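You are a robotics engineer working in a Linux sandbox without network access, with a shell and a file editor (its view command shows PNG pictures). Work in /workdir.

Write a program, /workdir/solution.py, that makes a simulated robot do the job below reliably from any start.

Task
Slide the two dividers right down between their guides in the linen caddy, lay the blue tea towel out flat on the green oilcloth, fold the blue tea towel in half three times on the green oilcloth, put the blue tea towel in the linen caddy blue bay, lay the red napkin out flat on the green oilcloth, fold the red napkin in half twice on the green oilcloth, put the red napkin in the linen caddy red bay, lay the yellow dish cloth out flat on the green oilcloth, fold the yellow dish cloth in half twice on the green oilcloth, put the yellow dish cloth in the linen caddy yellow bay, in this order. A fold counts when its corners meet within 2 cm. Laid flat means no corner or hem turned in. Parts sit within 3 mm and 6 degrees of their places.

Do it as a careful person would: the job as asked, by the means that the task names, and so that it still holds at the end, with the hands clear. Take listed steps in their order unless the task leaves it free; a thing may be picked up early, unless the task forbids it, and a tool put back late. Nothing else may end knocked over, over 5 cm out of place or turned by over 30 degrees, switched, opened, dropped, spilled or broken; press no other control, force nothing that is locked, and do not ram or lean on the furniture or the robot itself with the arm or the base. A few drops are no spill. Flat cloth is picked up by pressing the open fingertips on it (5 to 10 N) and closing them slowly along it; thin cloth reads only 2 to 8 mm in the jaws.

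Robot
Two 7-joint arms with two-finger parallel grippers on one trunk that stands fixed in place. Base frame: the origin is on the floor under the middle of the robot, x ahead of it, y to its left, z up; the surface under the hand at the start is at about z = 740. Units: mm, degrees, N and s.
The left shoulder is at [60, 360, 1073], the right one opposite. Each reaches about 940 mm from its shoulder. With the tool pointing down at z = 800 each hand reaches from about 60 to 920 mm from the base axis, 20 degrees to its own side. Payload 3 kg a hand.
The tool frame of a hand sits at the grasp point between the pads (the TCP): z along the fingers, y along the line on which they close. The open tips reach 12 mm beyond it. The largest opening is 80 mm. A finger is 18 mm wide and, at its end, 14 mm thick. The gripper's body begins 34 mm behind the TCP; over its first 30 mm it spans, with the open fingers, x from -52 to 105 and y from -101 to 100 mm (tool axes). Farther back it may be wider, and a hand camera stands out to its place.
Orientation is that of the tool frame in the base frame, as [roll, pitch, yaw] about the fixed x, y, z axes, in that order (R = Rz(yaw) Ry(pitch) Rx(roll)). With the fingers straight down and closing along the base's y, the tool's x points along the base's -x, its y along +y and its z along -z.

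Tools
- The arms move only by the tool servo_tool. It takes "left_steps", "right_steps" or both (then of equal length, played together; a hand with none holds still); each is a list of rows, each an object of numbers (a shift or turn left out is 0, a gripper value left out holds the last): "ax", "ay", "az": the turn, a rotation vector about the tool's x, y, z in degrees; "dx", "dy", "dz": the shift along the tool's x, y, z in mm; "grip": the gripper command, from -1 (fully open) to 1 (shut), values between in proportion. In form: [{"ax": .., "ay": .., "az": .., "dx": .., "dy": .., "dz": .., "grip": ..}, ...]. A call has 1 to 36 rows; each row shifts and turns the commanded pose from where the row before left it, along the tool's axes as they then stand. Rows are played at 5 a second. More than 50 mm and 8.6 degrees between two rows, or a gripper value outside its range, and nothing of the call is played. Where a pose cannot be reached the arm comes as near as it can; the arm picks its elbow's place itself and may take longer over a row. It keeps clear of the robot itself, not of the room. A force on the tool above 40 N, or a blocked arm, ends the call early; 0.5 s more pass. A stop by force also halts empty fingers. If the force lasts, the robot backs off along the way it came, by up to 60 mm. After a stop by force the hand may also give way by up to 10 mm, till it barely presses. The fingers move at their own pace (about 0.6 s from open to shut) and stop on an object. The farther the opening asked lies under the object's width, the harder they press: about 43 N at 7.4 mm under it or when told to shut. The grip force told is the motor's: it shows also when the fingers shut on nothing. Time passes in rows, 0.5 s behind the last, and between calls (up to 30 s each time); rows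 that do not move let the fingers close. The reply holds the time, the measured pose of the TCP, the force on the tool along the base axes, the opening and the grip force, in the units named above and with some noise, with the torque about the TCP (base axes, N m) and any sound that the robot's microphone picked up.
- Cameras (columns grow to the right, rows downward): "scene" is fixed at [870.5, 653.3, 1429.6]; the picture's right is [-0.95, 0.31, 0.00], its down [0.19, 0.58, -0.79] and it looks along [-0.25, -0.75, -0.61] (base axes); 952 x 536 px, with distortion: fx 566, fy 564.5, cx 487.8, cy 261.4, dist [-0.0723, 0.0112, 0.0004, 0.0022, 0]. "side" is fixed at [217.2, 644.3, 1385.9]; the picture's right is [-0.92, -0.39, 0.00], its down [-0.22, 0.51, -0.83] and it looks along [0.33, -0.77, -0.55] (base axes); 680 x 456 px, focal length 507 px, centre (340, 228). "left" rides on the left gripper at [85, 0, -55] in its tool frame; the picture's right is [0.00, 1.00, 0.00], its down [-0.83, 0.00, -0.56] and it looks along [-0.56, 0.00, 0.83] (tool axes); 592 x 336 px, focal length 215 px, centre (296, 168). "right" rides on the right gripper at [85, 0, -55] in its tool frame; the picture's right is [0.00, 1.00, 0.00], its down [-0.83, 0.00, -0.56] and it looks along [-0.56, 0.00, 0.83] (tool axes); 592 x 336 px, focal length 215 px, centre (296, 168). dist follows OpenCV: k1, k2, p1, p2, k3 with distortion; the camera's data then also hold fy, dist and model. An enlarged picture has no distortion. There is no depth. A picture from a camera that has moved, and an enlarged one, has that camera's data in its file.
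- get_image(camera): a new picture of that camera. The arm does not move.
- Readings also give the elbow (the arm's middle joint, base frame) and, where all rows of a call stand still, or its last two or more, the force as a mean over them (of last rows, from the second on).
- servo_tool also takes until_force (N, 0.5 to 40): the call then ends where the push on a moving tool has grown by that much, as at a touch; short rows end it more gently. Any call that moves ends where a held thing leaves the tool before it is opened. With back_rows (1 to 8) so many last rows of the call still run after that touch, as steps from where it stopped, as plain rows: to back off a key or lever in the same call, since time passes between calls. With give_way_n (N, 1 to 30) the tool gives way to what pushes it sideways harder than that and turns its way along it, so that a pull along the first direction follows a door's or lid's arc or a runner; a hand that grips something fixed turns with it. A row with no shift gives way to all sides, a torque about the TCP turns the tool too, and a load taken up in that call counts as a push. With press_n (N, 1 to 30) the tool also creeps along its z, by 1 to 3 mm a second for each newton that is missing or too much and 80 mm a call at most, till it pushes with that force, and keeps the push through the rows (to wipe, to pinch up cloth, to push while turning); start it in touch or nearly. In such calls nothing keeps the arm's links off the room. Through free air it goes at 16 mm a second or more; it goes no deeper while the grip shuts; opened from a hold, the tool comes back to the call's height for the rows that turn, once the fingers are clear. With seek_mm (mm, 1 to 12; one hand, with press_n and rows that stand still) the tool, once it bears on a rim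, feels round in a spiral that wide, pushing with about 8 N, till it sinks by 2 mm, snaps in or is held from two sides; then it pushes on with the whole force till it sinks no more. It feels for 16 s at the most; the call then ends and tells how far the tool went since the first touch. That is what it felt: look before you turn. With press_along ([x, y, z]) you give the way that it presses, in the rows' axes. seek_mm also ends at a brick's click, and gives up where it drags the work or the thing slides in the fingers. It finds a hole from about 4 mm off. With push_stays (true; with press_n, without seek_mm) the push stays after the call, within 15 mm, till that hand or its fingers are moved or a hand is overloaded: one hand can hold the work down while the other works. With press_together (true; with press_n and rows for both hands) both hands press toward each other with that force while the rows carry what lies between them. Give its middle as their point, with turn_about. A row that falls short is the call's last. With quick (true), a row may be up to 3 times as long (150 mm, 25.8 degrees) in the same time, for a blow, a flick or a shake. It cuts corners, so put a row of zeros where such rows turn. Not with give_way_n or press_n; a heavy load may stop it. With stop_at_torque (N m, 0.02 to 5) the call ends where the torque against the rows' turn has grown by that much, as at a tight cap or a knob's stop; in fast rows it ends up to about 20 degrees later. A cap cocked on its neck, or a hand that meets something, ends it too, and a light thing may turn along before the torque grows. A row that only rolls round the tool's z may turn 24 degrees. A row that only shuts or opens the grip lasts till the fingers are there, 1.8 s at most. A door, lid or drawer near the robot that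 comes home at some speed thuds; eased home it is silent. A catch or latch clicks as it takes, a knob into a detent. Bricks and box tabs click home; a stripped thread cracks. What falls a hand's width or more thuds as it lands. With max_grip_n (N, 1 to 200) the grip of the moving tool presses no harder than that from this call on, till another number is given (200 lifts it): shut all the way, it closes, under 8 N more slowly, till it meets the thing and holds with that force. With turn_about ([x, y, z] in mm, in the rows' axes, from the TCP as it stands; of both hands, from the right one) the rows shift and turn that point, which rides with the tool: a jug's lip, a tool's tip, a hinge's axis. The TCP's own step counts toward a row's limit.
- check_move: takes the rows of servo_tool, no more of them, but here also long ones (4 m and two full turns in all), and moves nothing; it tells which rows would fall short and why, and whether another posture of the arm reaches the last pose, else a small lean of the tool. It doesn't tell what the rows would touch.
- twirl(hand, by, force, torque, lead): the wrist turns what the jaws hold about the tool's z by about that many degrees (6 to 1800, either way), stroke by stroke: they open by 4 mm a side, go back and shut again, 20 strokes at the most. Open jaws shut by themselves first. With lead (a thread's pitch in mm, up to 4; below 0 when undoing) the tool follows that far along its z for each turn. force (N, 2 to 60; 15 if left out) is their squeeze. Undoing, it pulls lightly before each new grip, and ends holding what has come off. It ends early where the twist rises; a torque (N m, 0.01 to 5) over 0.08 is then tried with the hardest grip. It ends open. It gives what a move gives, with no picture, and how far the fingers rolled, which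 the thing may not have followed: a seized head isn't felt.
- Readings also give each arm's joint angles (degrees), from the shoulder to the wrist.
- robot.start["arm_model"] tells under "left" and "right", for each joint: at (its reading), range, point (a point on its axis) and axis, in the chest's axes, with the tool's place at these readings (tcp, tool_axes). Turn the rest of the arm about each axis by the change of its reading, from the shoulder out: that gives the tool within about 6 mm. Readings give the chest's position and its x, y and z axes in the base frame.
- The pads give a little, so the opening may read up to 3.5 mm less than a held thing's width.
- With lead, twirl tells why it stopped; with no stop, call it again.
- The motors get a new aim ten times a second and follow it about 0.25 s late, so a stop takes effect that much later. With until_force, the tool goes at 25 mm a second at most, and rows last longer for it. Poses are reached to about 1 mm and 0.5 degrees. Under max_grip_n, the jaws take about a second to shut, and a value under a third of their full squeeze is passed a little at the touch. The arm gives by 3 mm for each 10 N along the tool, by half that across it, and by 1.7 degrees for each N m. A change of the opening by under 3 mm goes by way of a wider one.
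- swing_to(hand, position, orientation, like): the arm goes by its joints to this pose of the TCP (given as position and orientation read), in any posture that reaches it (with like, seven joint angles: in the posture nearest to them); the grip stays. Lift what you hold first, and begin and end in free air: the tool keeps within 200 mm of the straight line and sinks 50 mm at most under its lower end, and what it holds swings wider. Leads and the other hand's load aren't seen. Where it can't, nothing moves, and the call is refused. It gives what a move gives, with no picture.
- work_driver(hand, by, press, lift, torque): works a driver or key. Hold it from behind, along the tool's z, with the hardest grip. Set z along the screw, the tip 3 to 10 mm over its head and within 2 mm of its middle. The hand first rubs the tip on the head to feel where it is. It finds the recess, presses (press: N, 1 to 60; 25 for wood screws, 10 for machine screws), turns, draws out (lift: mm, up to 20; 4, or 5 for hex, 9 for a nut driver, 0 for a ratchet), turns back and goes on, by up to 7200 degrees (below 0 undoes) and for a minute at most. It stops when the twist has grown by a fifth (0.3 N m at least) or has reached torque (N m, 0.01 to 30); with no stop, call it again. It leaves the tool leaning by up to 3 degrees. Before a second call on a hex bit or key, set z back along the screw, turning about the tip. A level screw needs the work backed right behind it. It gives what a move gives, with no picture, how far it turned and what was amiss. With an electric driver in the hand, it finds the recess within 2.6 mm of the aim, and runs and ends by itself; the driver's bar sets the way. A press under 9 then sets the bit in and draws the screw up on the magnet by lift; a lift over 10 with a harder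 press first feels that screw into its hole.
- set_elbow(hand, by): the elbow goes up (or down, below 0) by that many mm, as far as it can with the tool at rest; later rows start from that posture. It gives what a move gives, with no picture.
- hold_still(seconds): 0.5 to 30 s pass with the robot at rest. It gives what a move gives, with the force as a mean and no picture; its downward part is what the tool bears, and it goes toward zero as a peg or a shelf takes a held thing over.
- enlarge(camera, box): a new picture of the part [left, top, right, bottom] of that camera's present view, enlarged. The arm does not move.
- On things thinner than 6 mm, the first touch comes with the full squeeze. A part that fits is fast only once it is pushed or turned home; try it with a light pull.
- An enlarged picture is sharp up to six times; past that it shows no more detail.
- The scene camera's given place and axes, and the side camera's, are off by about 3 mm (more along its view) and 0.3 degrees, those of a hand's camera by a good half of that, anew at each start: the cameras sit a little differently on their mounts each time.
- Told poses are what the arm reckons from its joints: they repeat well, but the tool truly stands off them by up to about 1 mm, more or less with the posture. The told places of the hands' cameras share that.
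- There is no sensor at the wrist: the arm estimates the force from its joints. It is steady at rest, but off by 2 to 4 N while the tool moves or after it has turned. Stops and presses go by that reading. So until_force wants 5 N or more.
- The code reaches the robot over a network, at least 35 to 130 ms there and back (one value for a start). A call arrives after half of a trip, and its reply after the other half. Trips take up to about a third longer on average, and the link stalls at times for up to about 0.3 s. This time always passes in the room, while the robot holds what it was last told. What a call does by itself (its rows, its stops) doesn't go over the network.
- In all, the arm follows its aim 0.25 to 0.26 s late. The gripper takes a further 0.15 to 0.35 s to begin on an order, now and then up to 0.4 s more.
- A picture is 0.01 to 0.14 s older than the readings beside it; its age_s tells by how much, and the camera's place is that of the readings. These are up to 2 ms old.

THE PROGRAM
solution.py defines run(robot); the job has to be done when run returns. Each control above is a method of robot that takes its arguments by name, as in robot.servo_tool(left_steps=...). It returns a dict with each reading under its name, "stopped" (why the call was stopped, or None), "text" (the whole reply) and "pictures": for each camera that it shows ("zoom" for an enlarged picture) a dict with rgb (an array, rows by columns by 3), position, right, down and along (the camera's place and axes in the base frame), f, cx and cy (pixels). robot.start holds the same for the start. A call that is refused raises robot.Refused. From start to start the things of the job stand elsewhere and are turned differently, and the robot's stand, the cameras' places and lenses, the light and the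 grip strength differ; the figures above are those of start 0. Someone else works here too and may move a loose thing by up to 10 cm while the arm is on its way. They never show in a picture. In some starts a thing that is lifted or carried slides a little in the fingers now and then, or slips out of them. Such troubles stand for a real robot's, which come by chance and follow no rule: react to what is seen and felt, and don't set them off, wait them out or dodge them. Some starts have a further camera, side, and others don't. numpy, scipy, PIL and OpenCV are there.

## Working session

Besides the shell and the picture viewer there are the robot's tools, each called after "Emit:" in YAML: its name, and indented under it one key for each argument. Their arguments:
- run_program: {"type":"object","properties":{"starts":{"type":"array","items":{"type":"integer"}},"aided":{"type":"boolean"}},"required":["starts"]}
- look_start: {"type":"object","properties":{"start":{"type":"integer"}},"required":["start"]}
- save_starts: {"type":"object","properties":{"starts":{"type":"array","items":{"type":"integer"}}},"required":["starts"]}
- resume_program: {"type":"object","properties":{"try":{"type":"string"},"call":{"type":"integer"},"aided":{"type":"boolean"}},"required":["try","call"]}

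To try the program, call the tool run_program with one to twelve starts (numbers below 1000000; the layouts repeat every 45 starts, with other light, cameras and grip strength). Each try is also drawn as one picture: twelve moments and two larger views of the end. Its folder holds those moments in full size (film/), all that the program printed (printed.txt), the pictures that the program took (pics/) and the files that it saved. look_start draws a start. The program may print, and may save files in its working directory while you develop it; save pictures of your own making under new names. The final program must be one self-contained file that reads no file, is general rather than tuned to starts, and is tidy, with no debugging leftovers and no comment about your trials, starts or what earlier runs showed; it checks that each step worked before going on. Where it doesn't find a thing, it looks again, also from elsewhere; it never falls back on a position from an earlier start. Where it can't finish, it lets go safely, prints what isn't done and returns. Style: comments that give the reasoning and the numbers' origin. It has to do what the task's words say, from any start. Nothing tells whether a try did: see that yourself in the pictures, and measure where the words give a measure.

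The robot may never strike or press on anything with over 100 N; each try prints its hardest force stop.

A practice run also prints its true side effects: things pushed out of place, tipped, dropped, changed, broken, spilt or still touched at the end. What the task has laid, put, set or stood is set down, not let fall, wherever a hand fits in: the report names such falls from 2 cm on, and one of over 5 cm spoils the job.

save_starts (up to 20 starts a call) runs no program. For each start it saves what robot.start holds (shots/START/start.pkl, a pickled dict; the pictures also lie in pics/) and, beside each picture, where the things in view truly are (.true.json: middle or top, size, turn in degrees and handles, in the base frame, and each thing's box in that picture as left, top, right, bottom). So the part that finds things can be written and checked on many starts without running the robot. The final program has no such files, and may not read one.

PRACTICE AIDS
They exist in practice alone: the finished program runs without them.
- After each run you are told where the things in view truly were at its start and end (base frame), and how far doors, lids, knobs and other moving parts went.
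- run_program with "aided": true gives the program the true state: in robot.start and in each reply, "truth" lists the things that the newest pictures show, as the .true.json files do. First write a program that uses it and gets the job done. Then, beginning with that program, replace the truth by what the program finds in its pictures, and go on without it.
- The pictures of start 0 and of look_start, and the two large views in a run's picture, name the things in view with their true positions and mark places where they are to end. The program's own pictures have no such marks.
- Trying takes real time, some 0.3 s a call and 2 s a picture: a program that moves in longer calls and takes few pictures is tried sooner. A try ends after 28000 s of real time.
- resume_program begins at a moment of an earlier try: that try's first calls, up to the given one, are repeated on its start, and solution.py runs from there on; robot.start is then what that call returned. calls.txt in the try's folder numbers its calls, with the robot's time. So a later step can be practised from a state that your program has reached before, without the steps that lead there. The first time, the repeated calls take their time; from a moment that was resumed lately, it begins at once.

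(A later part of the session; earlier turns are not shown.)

```bash
cd /workdir; cat src/50_bench.py src/80_job.py
```

```text
# ---------------------------------------------------------------------------------------------
# The table: where the oilcloth and the cloths are, and where the hands may go
# ---------------------------------------------------------------------------------------------

# Sizes as the cloths measure in a picture when they lie flat.
Cloth = namedtuple("Cloth", "name colour length width folds")
CLOTHS = (Cloth("blue tea towel", "blue", 414.0, 294.0, 3),
          Cloth("red napkin", "red", 291.0, 291.0, 2),
          Cloth("yellow dish cloth", "yellow", 255.0, 255.0, 2))

# A bay by its painted floor: the middle, the direction of the caddy's length, and its size that way.
Bay = namedtuple("Bay", "centre way length")
PAINT_HALF, STRIP, RIM = 86.2, 18.0, 15.0   # half a paint's width; bare wood between paints and round them
# Where an upright divider stands, or is to stand; it runs along `yaw`.
Plate = namedtuple("Plate", "xy yaw")


def in_bay(bay, xy, margin=0.0):
    offsets = np.abs((xy - bay.centre) @ np.array([bay.way, left_of(bay.way)]).T)
    return (offsets < vec(bay.length / 2, PAINT_HALF) + margin).all(-1)


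def green(tints):
    """Only the oilcloth has less red and less blue than green, in any light."""
    return (tints[..., 0] < -0.08) & (tints[..., 1] < -0.05)


def dyed(tints, on_green):
    """Which cloth each cell shows, by its tint against the oilcloth's. Wood reads about
    (0.42, 0), so on the bare table red and yellow have to stand out further."""
    red, blue = np.moveaxis(tints, -1, 0)
    return {"blue": (blue > 0.18) & (red < 0.36),
            "red": (red > np.where(on_green, 0.45, 0.7)) & (blue > -0.05),
            "yellow": (red > 0.2) & (red < 0.62) & (blue < np.where(on_green, 0.05, -0.15))}


def painted(tints):
    """Which bay's floor each cell shows. The caddy's wood reads about (0.55, -0.3), and the yellow
    paint (0.45, -0.58)."""
    red, blue = np.moveaxis(tints, -1, 0)
    return {**dyed(tints, False), "yellow": (red > 0.25) & (blue < -0.87 * red)}


class Sight:
    """One cloth as it lies: its outline, where other cloths are, and how far each place is from
    anything else."""

    def __init__(self, grid, mask, views, others, barred):
        self.grid, self.mask, self.views, self.others = grid, mask, views, grid.xy[others]
        self.area = float(mask.sum()) * grid.cell ** 2
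        self.ring = evenly(grid.outline(mask))
        self.vertices = vertices_of(self.ring)
        self.clearance = ndimage.distance_transform_edt(~(others | barred)) * grid.cell

    def parallax(self, corners):
        """By how much the cameras disagree on what is missing at these corners: by under 2.5 mm
        where the cloth lies down, by more where a corner stands up."""
        missing = []
        for view in self.views:
            frame = Frame(evenly(self.grid.outline(largest(view))))
            nearest = [np.linalg.norm(frame.corners - corner, axis=1).argmin() for corner in corners]
            missing.append(frame.missing(frame.corners[nearest]))
        D.opt['stands'] = np.ptp(missing, axis=0)                                           #DBG
        return np.ptp(missing, axis=0)

    def room(self, points):
        return self.grid.read(self.clearance, np.atleast_2d(points)).min()


class Bench:
    CRUISE = TOUCH + 100.0                  # the hand's underside clears everything on the table
    HIGH_EDGE = TABLE + 58.0                # the dividers stand 52 mm over the table

    def __init__(self, robot):
        self.arms = Arms(robot)
        self.middle = self.half = None      # of the oilcloth
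        self.table_edge = None              # the x at which the table begins
        self.bays = {}                      # by colour
        self.stand = None                   # the middle of the dividers' stand
        self.white = {}                     # the oilcloth's tint in each hand's camera
        self.patient_till = math.inf        # the time up to which small flaws are worth starting over

    def overlook(self, flaw):
        """Tells whether patience with the present cloth has run out; the flaw then stays, and is told."""
        if self.arms.state["time_s"] < self.patient_till:
            return False
        print(f"Not done well: {flaw}.")
        return True

    def zoom(self, hand, points):
        """A picture from a hand's camera, enlarged to the part that holds these points, if any."""
        if points is None:
            return Picture(self.arms.call("get_image", camera=hand)["pictures"][hand])
        pixels = hand_camera(self.arms.stance(hand)).pixels(points)
        box = np.r_[np.clip(pixels.min(0), 0, (560, 316)), np.clip(pixels.max(0), (32, 20), (592, 336))]
        reply = self.arms.call("enlarge", camera=hand, box=[int(edge) for edge in box])
        return Picture(reply["pictures"]["zoom"])

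    def find_oilcloth(self):
        """Looks from high over the middle of the arms' reach, then again from over what it found."""
        guesses = [vec(520, 0), vec(520, -180), vec(660, 0), vec(400, 0), vec(520, 180)]
        for _ in range(8):
            guess = guesses.pop(0)
            self.arms.move({hand: eased_reach(hand, viewpoint(guess + (0, SIDE[hand] * 190), 490))
                            for hand in HANDS}, gap=80)
            grid = Grid(guess, (330, 460), 1.5)
            pictures = {hand: self.zoom(hand, grid.corners(TABLE)) for hand in HANDS}
            tints, mask = {}, np.zeros(grid.shape, bool)
            for hand, picture in pictures.items():
                colours, seen = picture.sample(grid.points(TABLE))
                tints[hand] = tint(cv2.GaussianBlur(colours, (0, 0), 1.0))
                tints[hand][~seen] = 0.0
                mask |= green(tints[hand])
            mask = opened(mask, 3)
            if mask.sum() * grid.cell ** 2 > 4e4:
                low, high = np.percentile(grid.xy[mask & largest(mask)], (0.5, 99.5), axis=0)
                middle, half = (low + high) / 2, (high - low) / 2 + 1.5
                if abs(middle[0] - guess[0]) < 25 and abs(middle[1] - guess[1]) < 120:
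                    self.middle, self.half = middle, half
                    self.white = {hand: np.median(t[mask & green(t)], axis=0) for hand, t in tints.items()}
                    # The table begins where the colour changes most in front of the oilcloth.
                    front = Grid(middle - (half[0] + 22, 0), (16, 180))
                    profile = np.median(pictures["right"].sample(front.points(TABLE))[0], axis=1)
                    self.table_edge = front.xy[np.abs(np.gradient(profile, axis=0)).sum(1).argmax(), 0, 0]
                    return
                guesses.insert(0, middle)
            if not guesses:
                break
        raise Trouble("the oilcloth was not found")

    def off_wall(self, x):
        """Readies the right elbow for work at this x; the wall is some 490 mm right of the oilcloth's middle.
        Up to x = 510 the upper arm leans back, and 30 degrees of swing win 70 mm; farther out they lose that."""
        self.arms.raise_elbow("right", 30.0 if x < 510 else 0.0)

    def view_caddy(self, place, height):
        self.off_wall(place[0])
        self.arms.move({"right": eased_reach("right", viewpoint(place, height, 90))})
        self.off_wall(place[0])

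    def find_bays(self, colours=("blue", "yellow", "red")):
        """Finds empty bays by their paint, from above."""
        beside = self.middle - (0, self.half[1] + 120)
        guesses = [beside + shift for shift in ((60, 0), (60, 70), (-40, 0), (170, 0))]
        if self.bays:
            guesses.insert(0, np.mean([self.bays[colour].centre for colour in colours], axis=0))
        for _ in range(8):
            guess = guesses.pop(0)
            self.view_caddy(guess, 300)
            grid = Grid(guess, (340, 150))
            picture = self.zoom("right", grid.corners(FLOOR))
            snap('k', picture.rgb)                                                          #DBG
            samples, seen = picture.sample(grid.points(FLOOR))
            masks = painted(tint(cv2.GaussianBlur(samples, (0, 0), 1.0)) - self.white["right"])
            seen &= (np.abs(grid.xy - self.middle) > self.half).any(-1) & (grid.xy[..., 0] > self.table_edge)
            found, sound = {}, 0
            for colour in colours:
                mask = largest(opened(masks[colour] & seen, 8))
                if mask.sum() > 3000:
                    centre, size, angle = cv2.minAreaRect(grid.xy[mask].astype(np.float32))
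                    way = toward(wrap(angle, 0, 90))
                    length, width = (np.ptp(grid.xy[mask] @ axis) for axis in (way, left_of(way)))
                    found[colour] = Bay(vec(*centre), way, length)
                    sound += abs(width - 2 * PAINT_HALF) < 12 and mask.sum() > 0.6 * length * width
                    say('bay', colour, vec(*centre), round(heading(way), 2), round(length, 1), round(width, 1), round(mask.sum() / length / width, 2))   #DBG
            if found:
                middle = np.mean([bay.centre for bay in found.values()], axis=0)
                if sound == len(colours) and dist(middle, guess) < 50:
                    if len(colours) == 1:
                        shift = middle - self.bays[colours[0]].centre
                        self.bays = each(self.bays, lambda bay: bay._replace(centre=bay.centre + shift))
                    self.bays.update(found)
                    return
                if dist(middle, guess) > 20:
                    guesses.insert(0, middle)
            if not guesses:
                break
        raise Trouble("the caddy was not found")

    def slots(self):
        """The dividers' places, between the bays, the nearer one first."""
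        bays = sorted(self.bays.values(), key=lambda bay: bay.centre[0])
        way = unit(bays[-1].centre - bays[0].centre)
        return [Plate((a.centre + b.centre + way * (a.length - b.length) / 2) / 2, heading(way) + 90)
                for a, b in zip(bays, bays[1:])]

    def in_caddy(self, xy, margin=0.0):
        return np.any([in_bay(bay, xy, RIM + margin) for bay in self.bays.values()], axis=0)

    @property
    def caddy_edge(self):
        """The y at which the caddy begins."""
        return max(bay.centre[1] + abs(bay.way[1]) * bay.length / 2 for bay in self.bays.values()) + PAINT_HALF + RIM + 1

    def lookout(self, hand):
        """Where a hand waits, with all of the oilcloth in its camera's view."""
        return eased_reach(hand, viewpoint(self.middle + (0, SIDE[hand] * 190), 450))

    def aside(self, hand):
        """Where a hand leaves the whole oilcloth to the other; the right one has a wall beside it."""
        return viewpoint(self.middle + (-30, 380 if hand == "left" else -320), 480)

    def withdraw(self):
        """Both hands rise, open and go to their lookouts; if they hinder each other, they part first."""
        for attempt in range(4):
            now = self.arms.stances()
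            apart = unit(now["left"].xy - now["right"].xy) * 25.0 * attempt
            legs = [{hand: eased_reach(hand, stance.moved(SIDE[hand] * apart).level(max(stance.spot[2], self.CRUISE)))
                     for hand, stance in now.items()}]
            goal = {hand: self.lookout(hand) for hand in HANDS}
            if attempt:
                legs += [{hand: goal[hand]} for hand in (HANDS if attempt % 2 else HANDS[::-1])]
            if all(dist(now[hand].spot, goal[hand].spot) < 5 and self.arms.gap(hand) > 75 for hand in HANDS):
                break
            try:
                tracks = self.arms.route([(leg, 550.0) for leg in legs + [goal]])
                low = [any(track[row].spot[2] < self.CRUISE - 1 for track in tracks.values())
                       for row in range(len(tracks["left"]))]
                self.arms.follow(tracks, np.where(low, max(map(self.arms.gap, HANDS)), 80).clip(0, 80))
                break
            except Trouble as trouble:
                say('WITHDRAW', trouble)                                                    #DBG
                if attempt == 3:
                    raise trouble
        self.arms.raise_elbow("left")
        self.off_wall(self.table_edge)

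    def see(self, cloth, hands=HANDS, centre=None, height=TABLE + 2.0):
        """The cloth as these hands' cameras see it from where they are, or None. What stands up
        from the table is seen displaced, each camera its own way; only what all see is kept."""
        grid = Grid(self.middle if centre is None else centre, (250, 290))
        offset = grid.xy - self.middle
        on_green = (np.abs(offset) < self.half - 3).all(-1)
        # The table ends 15 mm before the oilcloth; the stand's corners lie 67 mm from its middle.
        barred = (grid.xy[..., 1] < self.caddy_edge) | (offset[..., 0] < -self.half[0] - 22)
        near_stand = np.linalg.norm(grid.xy - self.stand, axis=-1) < 67
        on_table = grid.xy[..., 0] > self.table_edge + 2
        views, others = [], np.zeros(grid.shape, bool)
        plans = []                                                                          #DBG
        for hand in hands:
            colours, seen = self.zoom(hand, grid.corners(TABLE)).sample(grid.points(height))
            plans.append(colours.clip(0, 255).astype(np.uint8))                             #DBG
            masks = dyed(tint(cv2.GaussianBlur(colours, (0, 0), 0.8)) - self.white[hand], on_green & ~near_stand)
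            seen &= on_table
            views.append(closed(opened(masks.pop(cloth.colour) & seen & ~barred, 1), 2))
            for mask in masks.values():
                others |= opened(mask & seen, 3)
        mine = largest(np.all(views, axis=0))
        if mine.sum() < 0.06 * cloth.length * cloth.width:
            return None
        sight = Sight(grid, mine, views, others & ~(grown(mine, 6) | barred | near_stand), barred | near_stand)
        dbg_sight(self, cloth, sight, plans)                                                #DBG
        return sight

    def look(self, cloth):
        self.withdraw()
        return self.see(cloth)

    def astray_in_caddy(self, cloth):
        """Where the cloth shows in and round the caddy, apart from its own bay, whose paint has its colour."""
        bay = self.bays[cloth.colour]
        self.view_caddy(bay.centre + (0, 10), 340)
        self.arms.grip(["right"], [80])
        grid = Grid(bay.centre + (0, 20), (230, 150))
        picture = self.zoom("right", grid.corners(FLOOR + 40))
        snap('b', picture.rgb)                                                              #DBG
        colours, seen = picture.sample(grid.points(FLOOR + 40))
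        seen &= (grid.xy[..., 0] > self.table_edge + 25) & ~in_bay(bay, grid.xy, 6)
        return grid, opened(painted(tint(cv2.GaussianBlur(colours, (0, 0), 1.0)) - self.white["right"])[cloth.colour] & seen, 4)

    def floor_under(self, points):
        """How low the body of a hand may come at these points."""
        over_caddy = (points[:, 1] < self.caddy_edge + 8) & (points[:, 0] > self.table_edge + 20)
        return np.where(over_caddy, self.HIGH_EDGE, TABLE + 18)

    def fits(self, hand, stance):
        """In reach, with the hand's body clear of the table and of the caddy."""
        rim = stance.carry(HAND_RIM)
        return reaches(hand, stance) and (rim[:, 2] > self.floor_under(rim)).all()



# ---------------------------------------------------------------------------------------------
# The job
# ---------------------------------------------------------------------------------------------

def put_away(bench, cloth):
    """Lays one cloth flat, folds it and stows it; whatever spoils a fold starts it over. One pass takes
    some 400 s. After three times that, a small flaw no longer holds up the rest of the job."""
    spreader = Spreader(bench)
    bench.patient_till = bench.arms.state["time_s"] + 1200
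    for _ in range(7):
        sight, folder = spreader.lay_flat(cloth), Folder(bench)
        rec('flat', name=cloth.colour)                                                      #DBG
        try:
            folder.fold(cloth, sight)
            bench.find_bays([cloth.colour])
            folder.stow(cloth, folder.bring_in(cloth))
            return
        except MISHAPS as trouble:
            say('REDO', trouble if isinstance(trouble, Trouble) else traceback.format_exc()); rec('redo', name=cloth.colour, why=str(trouble), opt=D.opt)   #DBG
            print(f"Starting the {cloth.name} over: {trouble}.")
            folder.let_go(cloth)
            if folder.over_caddy:
                spreader.rescue(cloth)
    raise Trouble(f"the {cloth.name} could not be folded neatly")


def run(robot):
    bench = Bench(robot)
    undone = ["fitting the dividers"] + [f"folding and stowing the {cloth.name}" for cloth in CLOTHS]
    try:
        bench.find_oilcloth()
        bench.arms.move({"left": bench.aside("left")})
        bench.find_bays()
        Fitter(bench).fit_both()
        say('DONE dividers')                                                                #DBG
        for cloth in CLOTHS:
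            undone.pop(0)
            put_away(bench, cloth)
        undone.pop(0)
    except MISHAPS as trouble:
        say('GIVEUP', trouble); rec('giveup', name='blue', why=str(trouble), opt=D.opt)     #DBG
        print(f"Giving up: {trouble}. Not done: {', '.join(undone)}.")
    # Every step sets down what it holds before it gives up, so the hands only have to go clear.
    if bench.bays:
        with contextlib.suppress(Trouble):
            bench.withdraw()
    if not undone:
        print("The dividers and all three cloths are in the caddy.")
```

```bash
cd /workdir; cat src/55_pinch.py; cat dev/an76.py; cat dev/bx.sh; cat dev/e23.py; cat /tmp/cut.py
```

```text
# ---------------------------------------------------------------------------------------------
# Taking hold of cloth, and letting go of it
# ---------------------------------------------------------------------------------------------

# stance: with the open tips just over the cloth; jaws: their opening; sense: +1 or -1 for the
# side, across the yaw, of the finger that is on the cloth's inner side.
Grasp = namedtuple("Grasp", "stance jaws sense cost")


def inner_way(stance, sense):
    return sense * left_of(toward(stance.yaw))


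def skimming(stance, gap, clearance):
    """The stance at the height where its lowest finger tip clears the table by so much."""
    tips = stance.carry([[x, y, 12] for x in (-7, 7) for y in (-gap / 2 - 11, gap / 2 + 11)])
    return stance.moved(UP * (TABLE + clearance - tips[:, 2].min()))


# Where both hands work on one line: the middle between them, the heading from the right hand to the
# left one, their distance, and how far their fingers lean toward each other.
Span = namedtuple("Span", "centre line width splay")


def facing(span, z, back=0.0):
    """Both hands on a line, their cameras outward; the fingers lean `back` across it."""
    way = toward(span.line)
    return {hand: Stance(at(span.centre + SIDE[hand] * way * span.width / 2, z), span.line - 180 * (hand == "left"),
                         back * left_of(way) - SIDE[hand] * way * span.splay) for hand in HANDS}


class Pincher:
    """A pinch draws the cloth between the finger tips up into a loop. Cloth keeps a sharp crease,
    so the loop is undone as it was made, by pressing the tips down and opening them."""

    def __init__(self, bench):
        self.bench, self.arms = bench, bench.arms
        self.senses = {"left": 1, "right": -1}      # of each hand's last grasp

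    def grasps(self, hand, hold, sight, thickness=LAYER):
        """The ways in which a hand can pinch a hold, the easiest first."""
        easy = heading(outward(hand, hold.xy)) - SIDE[hand] * 35
        found = []
        for off in (0, 20, -20, 40, -40, 60, -60):
            way = turned(hold.inward, off)
            centre = hold.xy + hold.inward * (hold.tail + hold.jaws / 2)
            if abs(off) > hold.slack or sight.room(centre + np.outer((-1, 0, 1), way * (hold.jaws / 2 + 7))) < 13:
                continue
            for sense in (1, -1):
                yaw = wrap(heading(way) - 90 * sense, easy)
                for pitch in (0, 10, -10, 20, -20):
                    stance = skimming(Stance(at(centre, TOUCH), yaw, pitch * toward(yaw)), hold.jaws, thickness)
                    if self.bench.fits(hand, stance) and self.bench.fits(hand, stance.moved(way * hold.jaws / 2)):
                        found.append(Grasp(stance, hold.jaws, sense, abs(off) / 25 + abs(yaw - easy) / 90 + abs(pitch) / 12))
                        break
        return sorted(found, key=lambda grasp: grasp.cost)

    def bear_down(self, touching, gap, press):
        """Presses at these stances, and leaves the hands' aim there. The arms give like springs,
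        so their lag behind the aim tells the force; the joints' own estimate of it, and with that
        the tool's press mode, is erratic where a forearm stands upright."""
        aims = each(touching, lambda stance: stance.moved(-UP * GIVE * press))
        now = self.arms.stances(aims)
        stopped = self.arms.play({hand: [now[hand].blend(aim, share) for share in (0.3, 0.48, 0.64, 0.8, 1)]
                                  for hand, aim in aims.items()}, gap)
        now = self.arms.stances(aims)
        lacking = {hand: GIVE * press - (0.0 if stopped else now[hand].spot[2] - aims[hand].spot[2]) for hand in aims}
        say('bear', [f'z{now[h].spot[2] - 752:.1f} lack{lacking[h]:.1f} f{self.arms.force(h)[2]}' for h in aims])   #DBG
        if max(map(abs, lacking.values())) > 0.3 * GIVE * press:
            self.arms.play({hand: [now[hand].moved(-UP * lacking[hand] * share) for share in (0.5, 1)] for hand in aims}, gap)

    def work_jaws(self, hands, start, gaps, draw=0.0):
        """Changes the opening from `start` through `gaps` while pressing. The hands shift so that
        the inner fingers stand still, or else go outward by `draw` in all; if those moved inward,
        two hands would pull the cloth out of each other's jaws."""
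        now = self.arms.stances(hands)
        shifts = (start - np.array(gaps)) / 2 - np.linspace(0, draw, len(gaps))
        return self.arms.play({hand: [now[hand].moved(inner_way(now[hand], self.senses[hand]) * shift) for shift in shifts]
                               for hand in hands}, gaps)

    def close(self, grasps, jaws, press):
        """Closes slowly at first, while the cloth begins to buckle."""
        self.bear_down(each(grasps, lambda grasp: grasp.stance), jaws, press)
        self.senses.update(each(grasps, lambda grasp: grasp.sense))
        stopped = self.work_jaws(grasps, jaws, jaws * vec(0.92, 0.84, 0.76, 0.68, 0.59, 0.5, 0.39, 0.25, 0, 0))
        if stopped:
            self.arms.grip(grasps, [0, 0])
        say('pinch', jaws, [f"{h[0]} z{self.arms.stance(h).spot[2] - 752:.1f} g{self.arms.gap(h)} f{self.arms.force(h)[2]}" for h in grasps])   #DBG

    def undo(self, hands, jaws):
        """Eases the jaws, presses and opens them, which draws the loops out flat, and rises."""
        self.arms.move(each(self.arms.stances(hands), lambda stance: skimming(stance, 0, 11)), speed=80)
        self.bear_down(each(self.arms.stances(hands), lambda stance: skimming(stance, 8, LAYER)), 8, 9)
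        self.work_jaws(hands, 8, np.interp(range(8), (-1, 5), (8, jaws)), 10)
        self.arms.move(each(self.arms.stances(hands), lambda stance: stance.moved(UP * 25)), speed=120, gap=jaws)

    def stroke(self, hand, start, stance, sense, reach, thickness=LAYER):
        """One finger pins the cloth behind `start`. The other, which a lean of 3.5 degrees keeps just
        clear of it, opens outward by `reach` and lays down what stands up or is turned in."""
        inner = inner_way(stance, sense)
        shut = skimming(Stance(at(start + 14 * inner, TOUCH), stance.yaw, stance.lean - 3.5 * inner), 0, thickness)
        over = {hand: eased_reach(hand, shut.level(self.bench.CRUISE - 30)), OTHER[hand]: self.bench.aside(OTHER[hand])}
        self.arms.follow(self.arms.route([(over, 550), ({hand: shut.moved(UP * 25)}, 300), ({hand: shut.moved(UP * 3)}, 100)]), 0)
        self.bear_down({hand: shut}, 0, 6)
        self.senses[hand] = sense
        self.work_jaws([hand], 0, np.r_[np.linspace(0, reach, int(reach / 7) + 2)[1:], reach, reach])
        self.arms.move({hand: eased_reach(hand, self.arms.stance(hand).moved(UP * 60))}, speed=250)

    def holding(self, hand):
        return 0.9 < self.arms.gap(hand) < 25

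    def make_room(self, cloth, sight):
        """If another cloth reaches into the room that this one and the fingers need, the shut left
        fingers press on its tip and slide it off to the left. Tells whether that was needed."""
        limit = self.bench.middle[1] + cloth.length / 2 + 26
        x, y = (sight.others - self.bench.middle).T
        others = sight.others[(sight.others[:, 1] < limit) & (y > 0) & (np.abs(x) < self.bench.half[0] - 20)]
        if len(others) < 60:
            return False
        lowest = others[others[:, 1].argmin()]
        # Pressed on its very tip, a heap would only be rolled up there.
        tip = sight.others[np.linalg.norm(sight.others - lowest, axis=1) < 55].mean(0)
        tip = sight.others[np.linalg.norm(sight.others - tip, axis=1).argmin()]
        stance = Stance(at(tip, TOUCH), -90)
        dbg_draw({'left': stance}, 'shove')                                                 #DBG
        self.arms.move({"right": self.bench.aside("right")}, {"left": stance.level(self.bench.CRUISE)}, {"left": stance.moved(UP * 25)}, gap=0)
        self.arms.feel("left", stance.moved(-UP * 3), 5)
        pressing = self.arms.stance("left").moved(-UP * 1.0)
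        self.arms.move({"left": pressing.moved(vec(0, limit + 30 - lowest[1]))}, speed=120)
        return True

    def approach(self, grasps, jaws):
        """The last stretch slants outward, so that a hem that stands up is laid out and not in."""
        low = each(grasps, lambda grasp: grasp.stance.moved(UP * 4))
        near = each(grasps, lambda grasp: grasp.stance.moved(at(inner_way(grasp.stance, grasp.sense) * 10, 26)))
        over = {hand: eased_reach(hand, stance.level(self.bench.CRUISE)) for hand, stance in near.items()}
        self.arms.follow(self.arms.route([(over, 550), (near, 350), (low, 80)]), jaws)

    def pinch(self, grasps, press=10):
        """Takes hold, and returns the opening that it began with. Shut on nothing, the jaws read
        0; at 6 mm or more, the cloth stands edgewise between them and will not bear a pull."""
        jaws = max(grasp.jaws for grasp in grasps.values())
        self.approach(grasps, jaws)
        self.close(grasps, jaws, press)
        first = [self.arms.gap(h) for h in grasps]                                          #DBG
        jammed = [hand for hand in grasps if self.arms.gap(hand) > 6]
        if jammed:
            self.arms.follow({hand: [self.arms.stance(hand).moved(UP * 5)] * 4 for hand in jammed})
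        second = [self.arms.gap(h) for h in grasps]                                         #DBG
        again = {hand: grasp._replace(stance=grasp.stance.moved(inner_way(grasp.stance, grasp.sense) * 6))
                 for hand, grasp in grasps.items() if not self.holding(hand)}
        if again:
            self.arms.move(each(self.arms.stances(again), lambda stance: stance.moved(UP * 25)), speed=150)
            self.arms.follow(self.arms.route([(each(again, lambda grasp: grasp.stance.moved(UP * rise)), 120)
                                              for rise in (25, 25, 25, 4)]), jaws + 10)
            self.close(again, jaws + 10, press + 2)
        rec('pinch', jaws=jaws, first=first, second=second, last=[self.arms.gap(h) for h in grasps])   #DBG
        if not all(map(self.holding, grasps)):
            raise Trouble("the pinch missed")
        return jaws

    def trail(self, cloth, hand, jaws):
        """Lifts the cloth by the one hand that holds it and trails it across the oilcloth."""
        drop = 0.9 * math.hypot(cloth.length, cloth.width) - 25
        start = self.bench.middle + (90, SIDE[hand] * 175)
        end = self.bench.middle + (-70, -SIDE[hand] * 105)
        yaw = wrap(heading(start - end) - 90 * self.senses[hand], heading(outward(hand, end)) - SIDE[hand] * 35)
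        yaw = heading(outward(hand, end)) + SIDE[hand] * np.clip(roll_of(hand, Stance(at(end, TOUCH), yaw)), -150, 75)
        # It goes straight up if the arm can, so as not to brush other things.
        now = self.arms.stance(hand)
        ways = [eased_reach(hand, now.moved((start - now.xy) * share).level(TABLE + 0.9 * drop), 20) for share in (0, 0.25, 0.5, 0.75, 1)]
        self.arms.glide({hand: next((up for up in ways if FOLDED + 20 < span_of(hand, up) < STRETCHED), ways[-1])}, 1.4)
        for spot, seconds in ((at(start, TABLE + drop), 1.6), (at(end, TOUCH + 25), 2.2)):
            self.arms.glide({hand: eased_reach(hand, Stance(spot, yaw), 20)}, seconds)
        self.undo([hand], jaws)

    def let_go(self, cloth):
        """Ends a move that went wrong: what a hand still holds aloft is laid on the oilcloth first."""
        for hand in 2 * HANDS:
            if self.holding(hand) and self.arms.stance(hand).spot[2] > TOUCH + 20:
                try:
                    other = OTHER[hand]
                    self.arms.grip([other], [JAWS])
                    if self.arms.state["right_elbow"][1] < self.bench.middle[1] - 370:
                        self.bench.off_wall(self.arms.stance("right").spot[0])
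                    clear = self.arms.stance(other).moved(vec(0, SIDE[other] * 30, 50))
                    self.arms.move({other: eased_reach(other, clear)}, {other: self.bench.aside(other)})
                    self.trail(cloth, hand, JAWS)
                except Trouble as trouble:
                    say('LETGO', trouble)                                                   #DBG
                    continue
        self.arms.grip(HANDS, [JAWS])

    # ----- both hands side by side

    def abreast(self, yaws, x, z, width, lean=0.0):
        """Both hands side by side over the oilcloth, their cameras outward. Next to the caddy
        the right hand leans, which lifts its camera over the rim."""
        stances = {}
        for hand in HANDS:
            # Right of the oilcloth is the caddy; on its left the other cloths may reach onto it.
            y = self.bench.middle[1] - 8 + SIDE[hand] * width / 2
            aslant = -12.0 * np.clip((self.bench.caddy_edge + 135 - y) / 15, 0, 1)
            stances[hand] = Stance(vec(x, y, z), yaws[hand], (lean, aslant))
            if span_of(hand, stances[hand]) > STRETCHED - 12:
                stances[hand] = eased_reach(hand, stances[hand])
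        return stances

    def leaning_back(self, place, least):
        """Near the robot the fingers have to lean back, and the hands' bodies then hang lower.
        place(degrees) gives the stances; they are raised as far as the table and the caddy ask."""
        spare = np.interp(place(0)["right"].spot[2], (TOUCH + 40, TOUCH + 150), (10, 60))
        back = next((back for back in range(least, 44, 3) if span_of("right", place(back)["right"]) > FOLDED + spare), 44)
        rim = np.vstack([stance.carry(HAND_RIM) for stance in place(back).values()])
        rise = max(0.0, (self.bench.floor_under(rim) - rim[:, 2]).max())
        return each(place(back), lambda stance: stance.moved(UP * rise))

    def over_edge(self, place, top, skim, hanging, least):
        """The legs that lower a hanging hem behind the table's near edge and draw it over that:
        set down from above, a curled corner would be tucked under, but so it arrives level and is
        stroked open. place(x, z, degrees) gives the stances."""
        return [(self.leaning_back(lambda back: place(self.bench.table_edge + x, z, back), least), 220)
                for x, z in ((-28, top), (-28, top - 55), (20, max(skim + 10, top - 130)),
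                             (max(70, hanging / 2), skim), (hanging + 17, skim))]

    def swoop(self, stances, jaws):
        """Brings both hands from their lookouts to just over these stances on one line."""
        middle = (stances["left"].xy + stances["right"].xy) / 2
        wide = each(stances, lambda stance: stance.moved(unit(stance.xy - middle) * 40).level(self.bench.CRUISE + 40))
        start = self.arms.stances()
        self.arms.trace(lambda share: self.wheeled(start, wide, share), 1.6, jaws)
        self.arms.follow(self.arms.route([(each(stances, lambda stance: stance.moved(UP * rise)), speed)
                                          for rise, speed in ((26, 300), (4, 80))]), jaws)

    @staticmethod
    def wheeled(start, goal, share):
        """Between two places of both hands, turning about their middle so that they keep apart."""
        stances = {hand: start[hand].blend(goal[hand], share) for hand in HANDS}
        old, new = (ends["left"].xy - ends["right"].xy for ends in (start, goal))
        line = toward(heading(old) + wrap(heading(new) - heading(old)) * share)
        line *= np.interp(share, (0, 1), (np.linalg.norm(old), np.linalg.norm(new)))
        middle = (stances["left"].xy + stances["right"].xy) / 2
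        return {hand: eased_reach(hand, stance.moved(middle + SIDE[hand] * line / 2 - stance.xy))
                for hand, stance in stances.items()}

import json,sys,glob,numpy as np
for d in sorted(glob.glob(f'runs/{sys.argv[1]}_start*')):
    for l in open(d+'/rec.jsonl'):
        r=json.loads(l); o=r.get('opt',{})
        if r['kind'] not in('miss','stow') or r['name'][0] not in sys.argv[2]: continue
        e=o['edge']; h=o['hold'][0]; S={k:np.array(o[k]) for k in('faced','slid','shut')}; B=np.array(r['before']); idx=np.argsort(S['faced'][:,2])
        f=lambda A,x,y:' '.join(f'({A[i,0]-x:.0f},{A[i,1]-y:.0f},{A[i,2]-740:.0f})' for i in idx)
        print(d[14:],r['name'][0],r['kind'],o['gaps'],'| bef',f(B,B[idx[0],0],B[idx[0],1]),'| faced',f(S['faced'],*S['faced'][idx[0],:2]),'| slid',f(S['slid'],e,h[1]),r.get('errs',[''])[-1])
#!/bin/bash
cd /workdir; cat src/10_head.py dev/dbg.py src/[2-8]*.py "$@" > solution.py; python3 -m py_compile solution.py; date
_run=run
def run(robot):
    D.truth=robot.start.get('truth'); D.cut=CUT
    try: _run(robot)
    except Cut: say('CUT')
    except Exception: say('CRASH',traceback.format_exc())
CUT=1000
```

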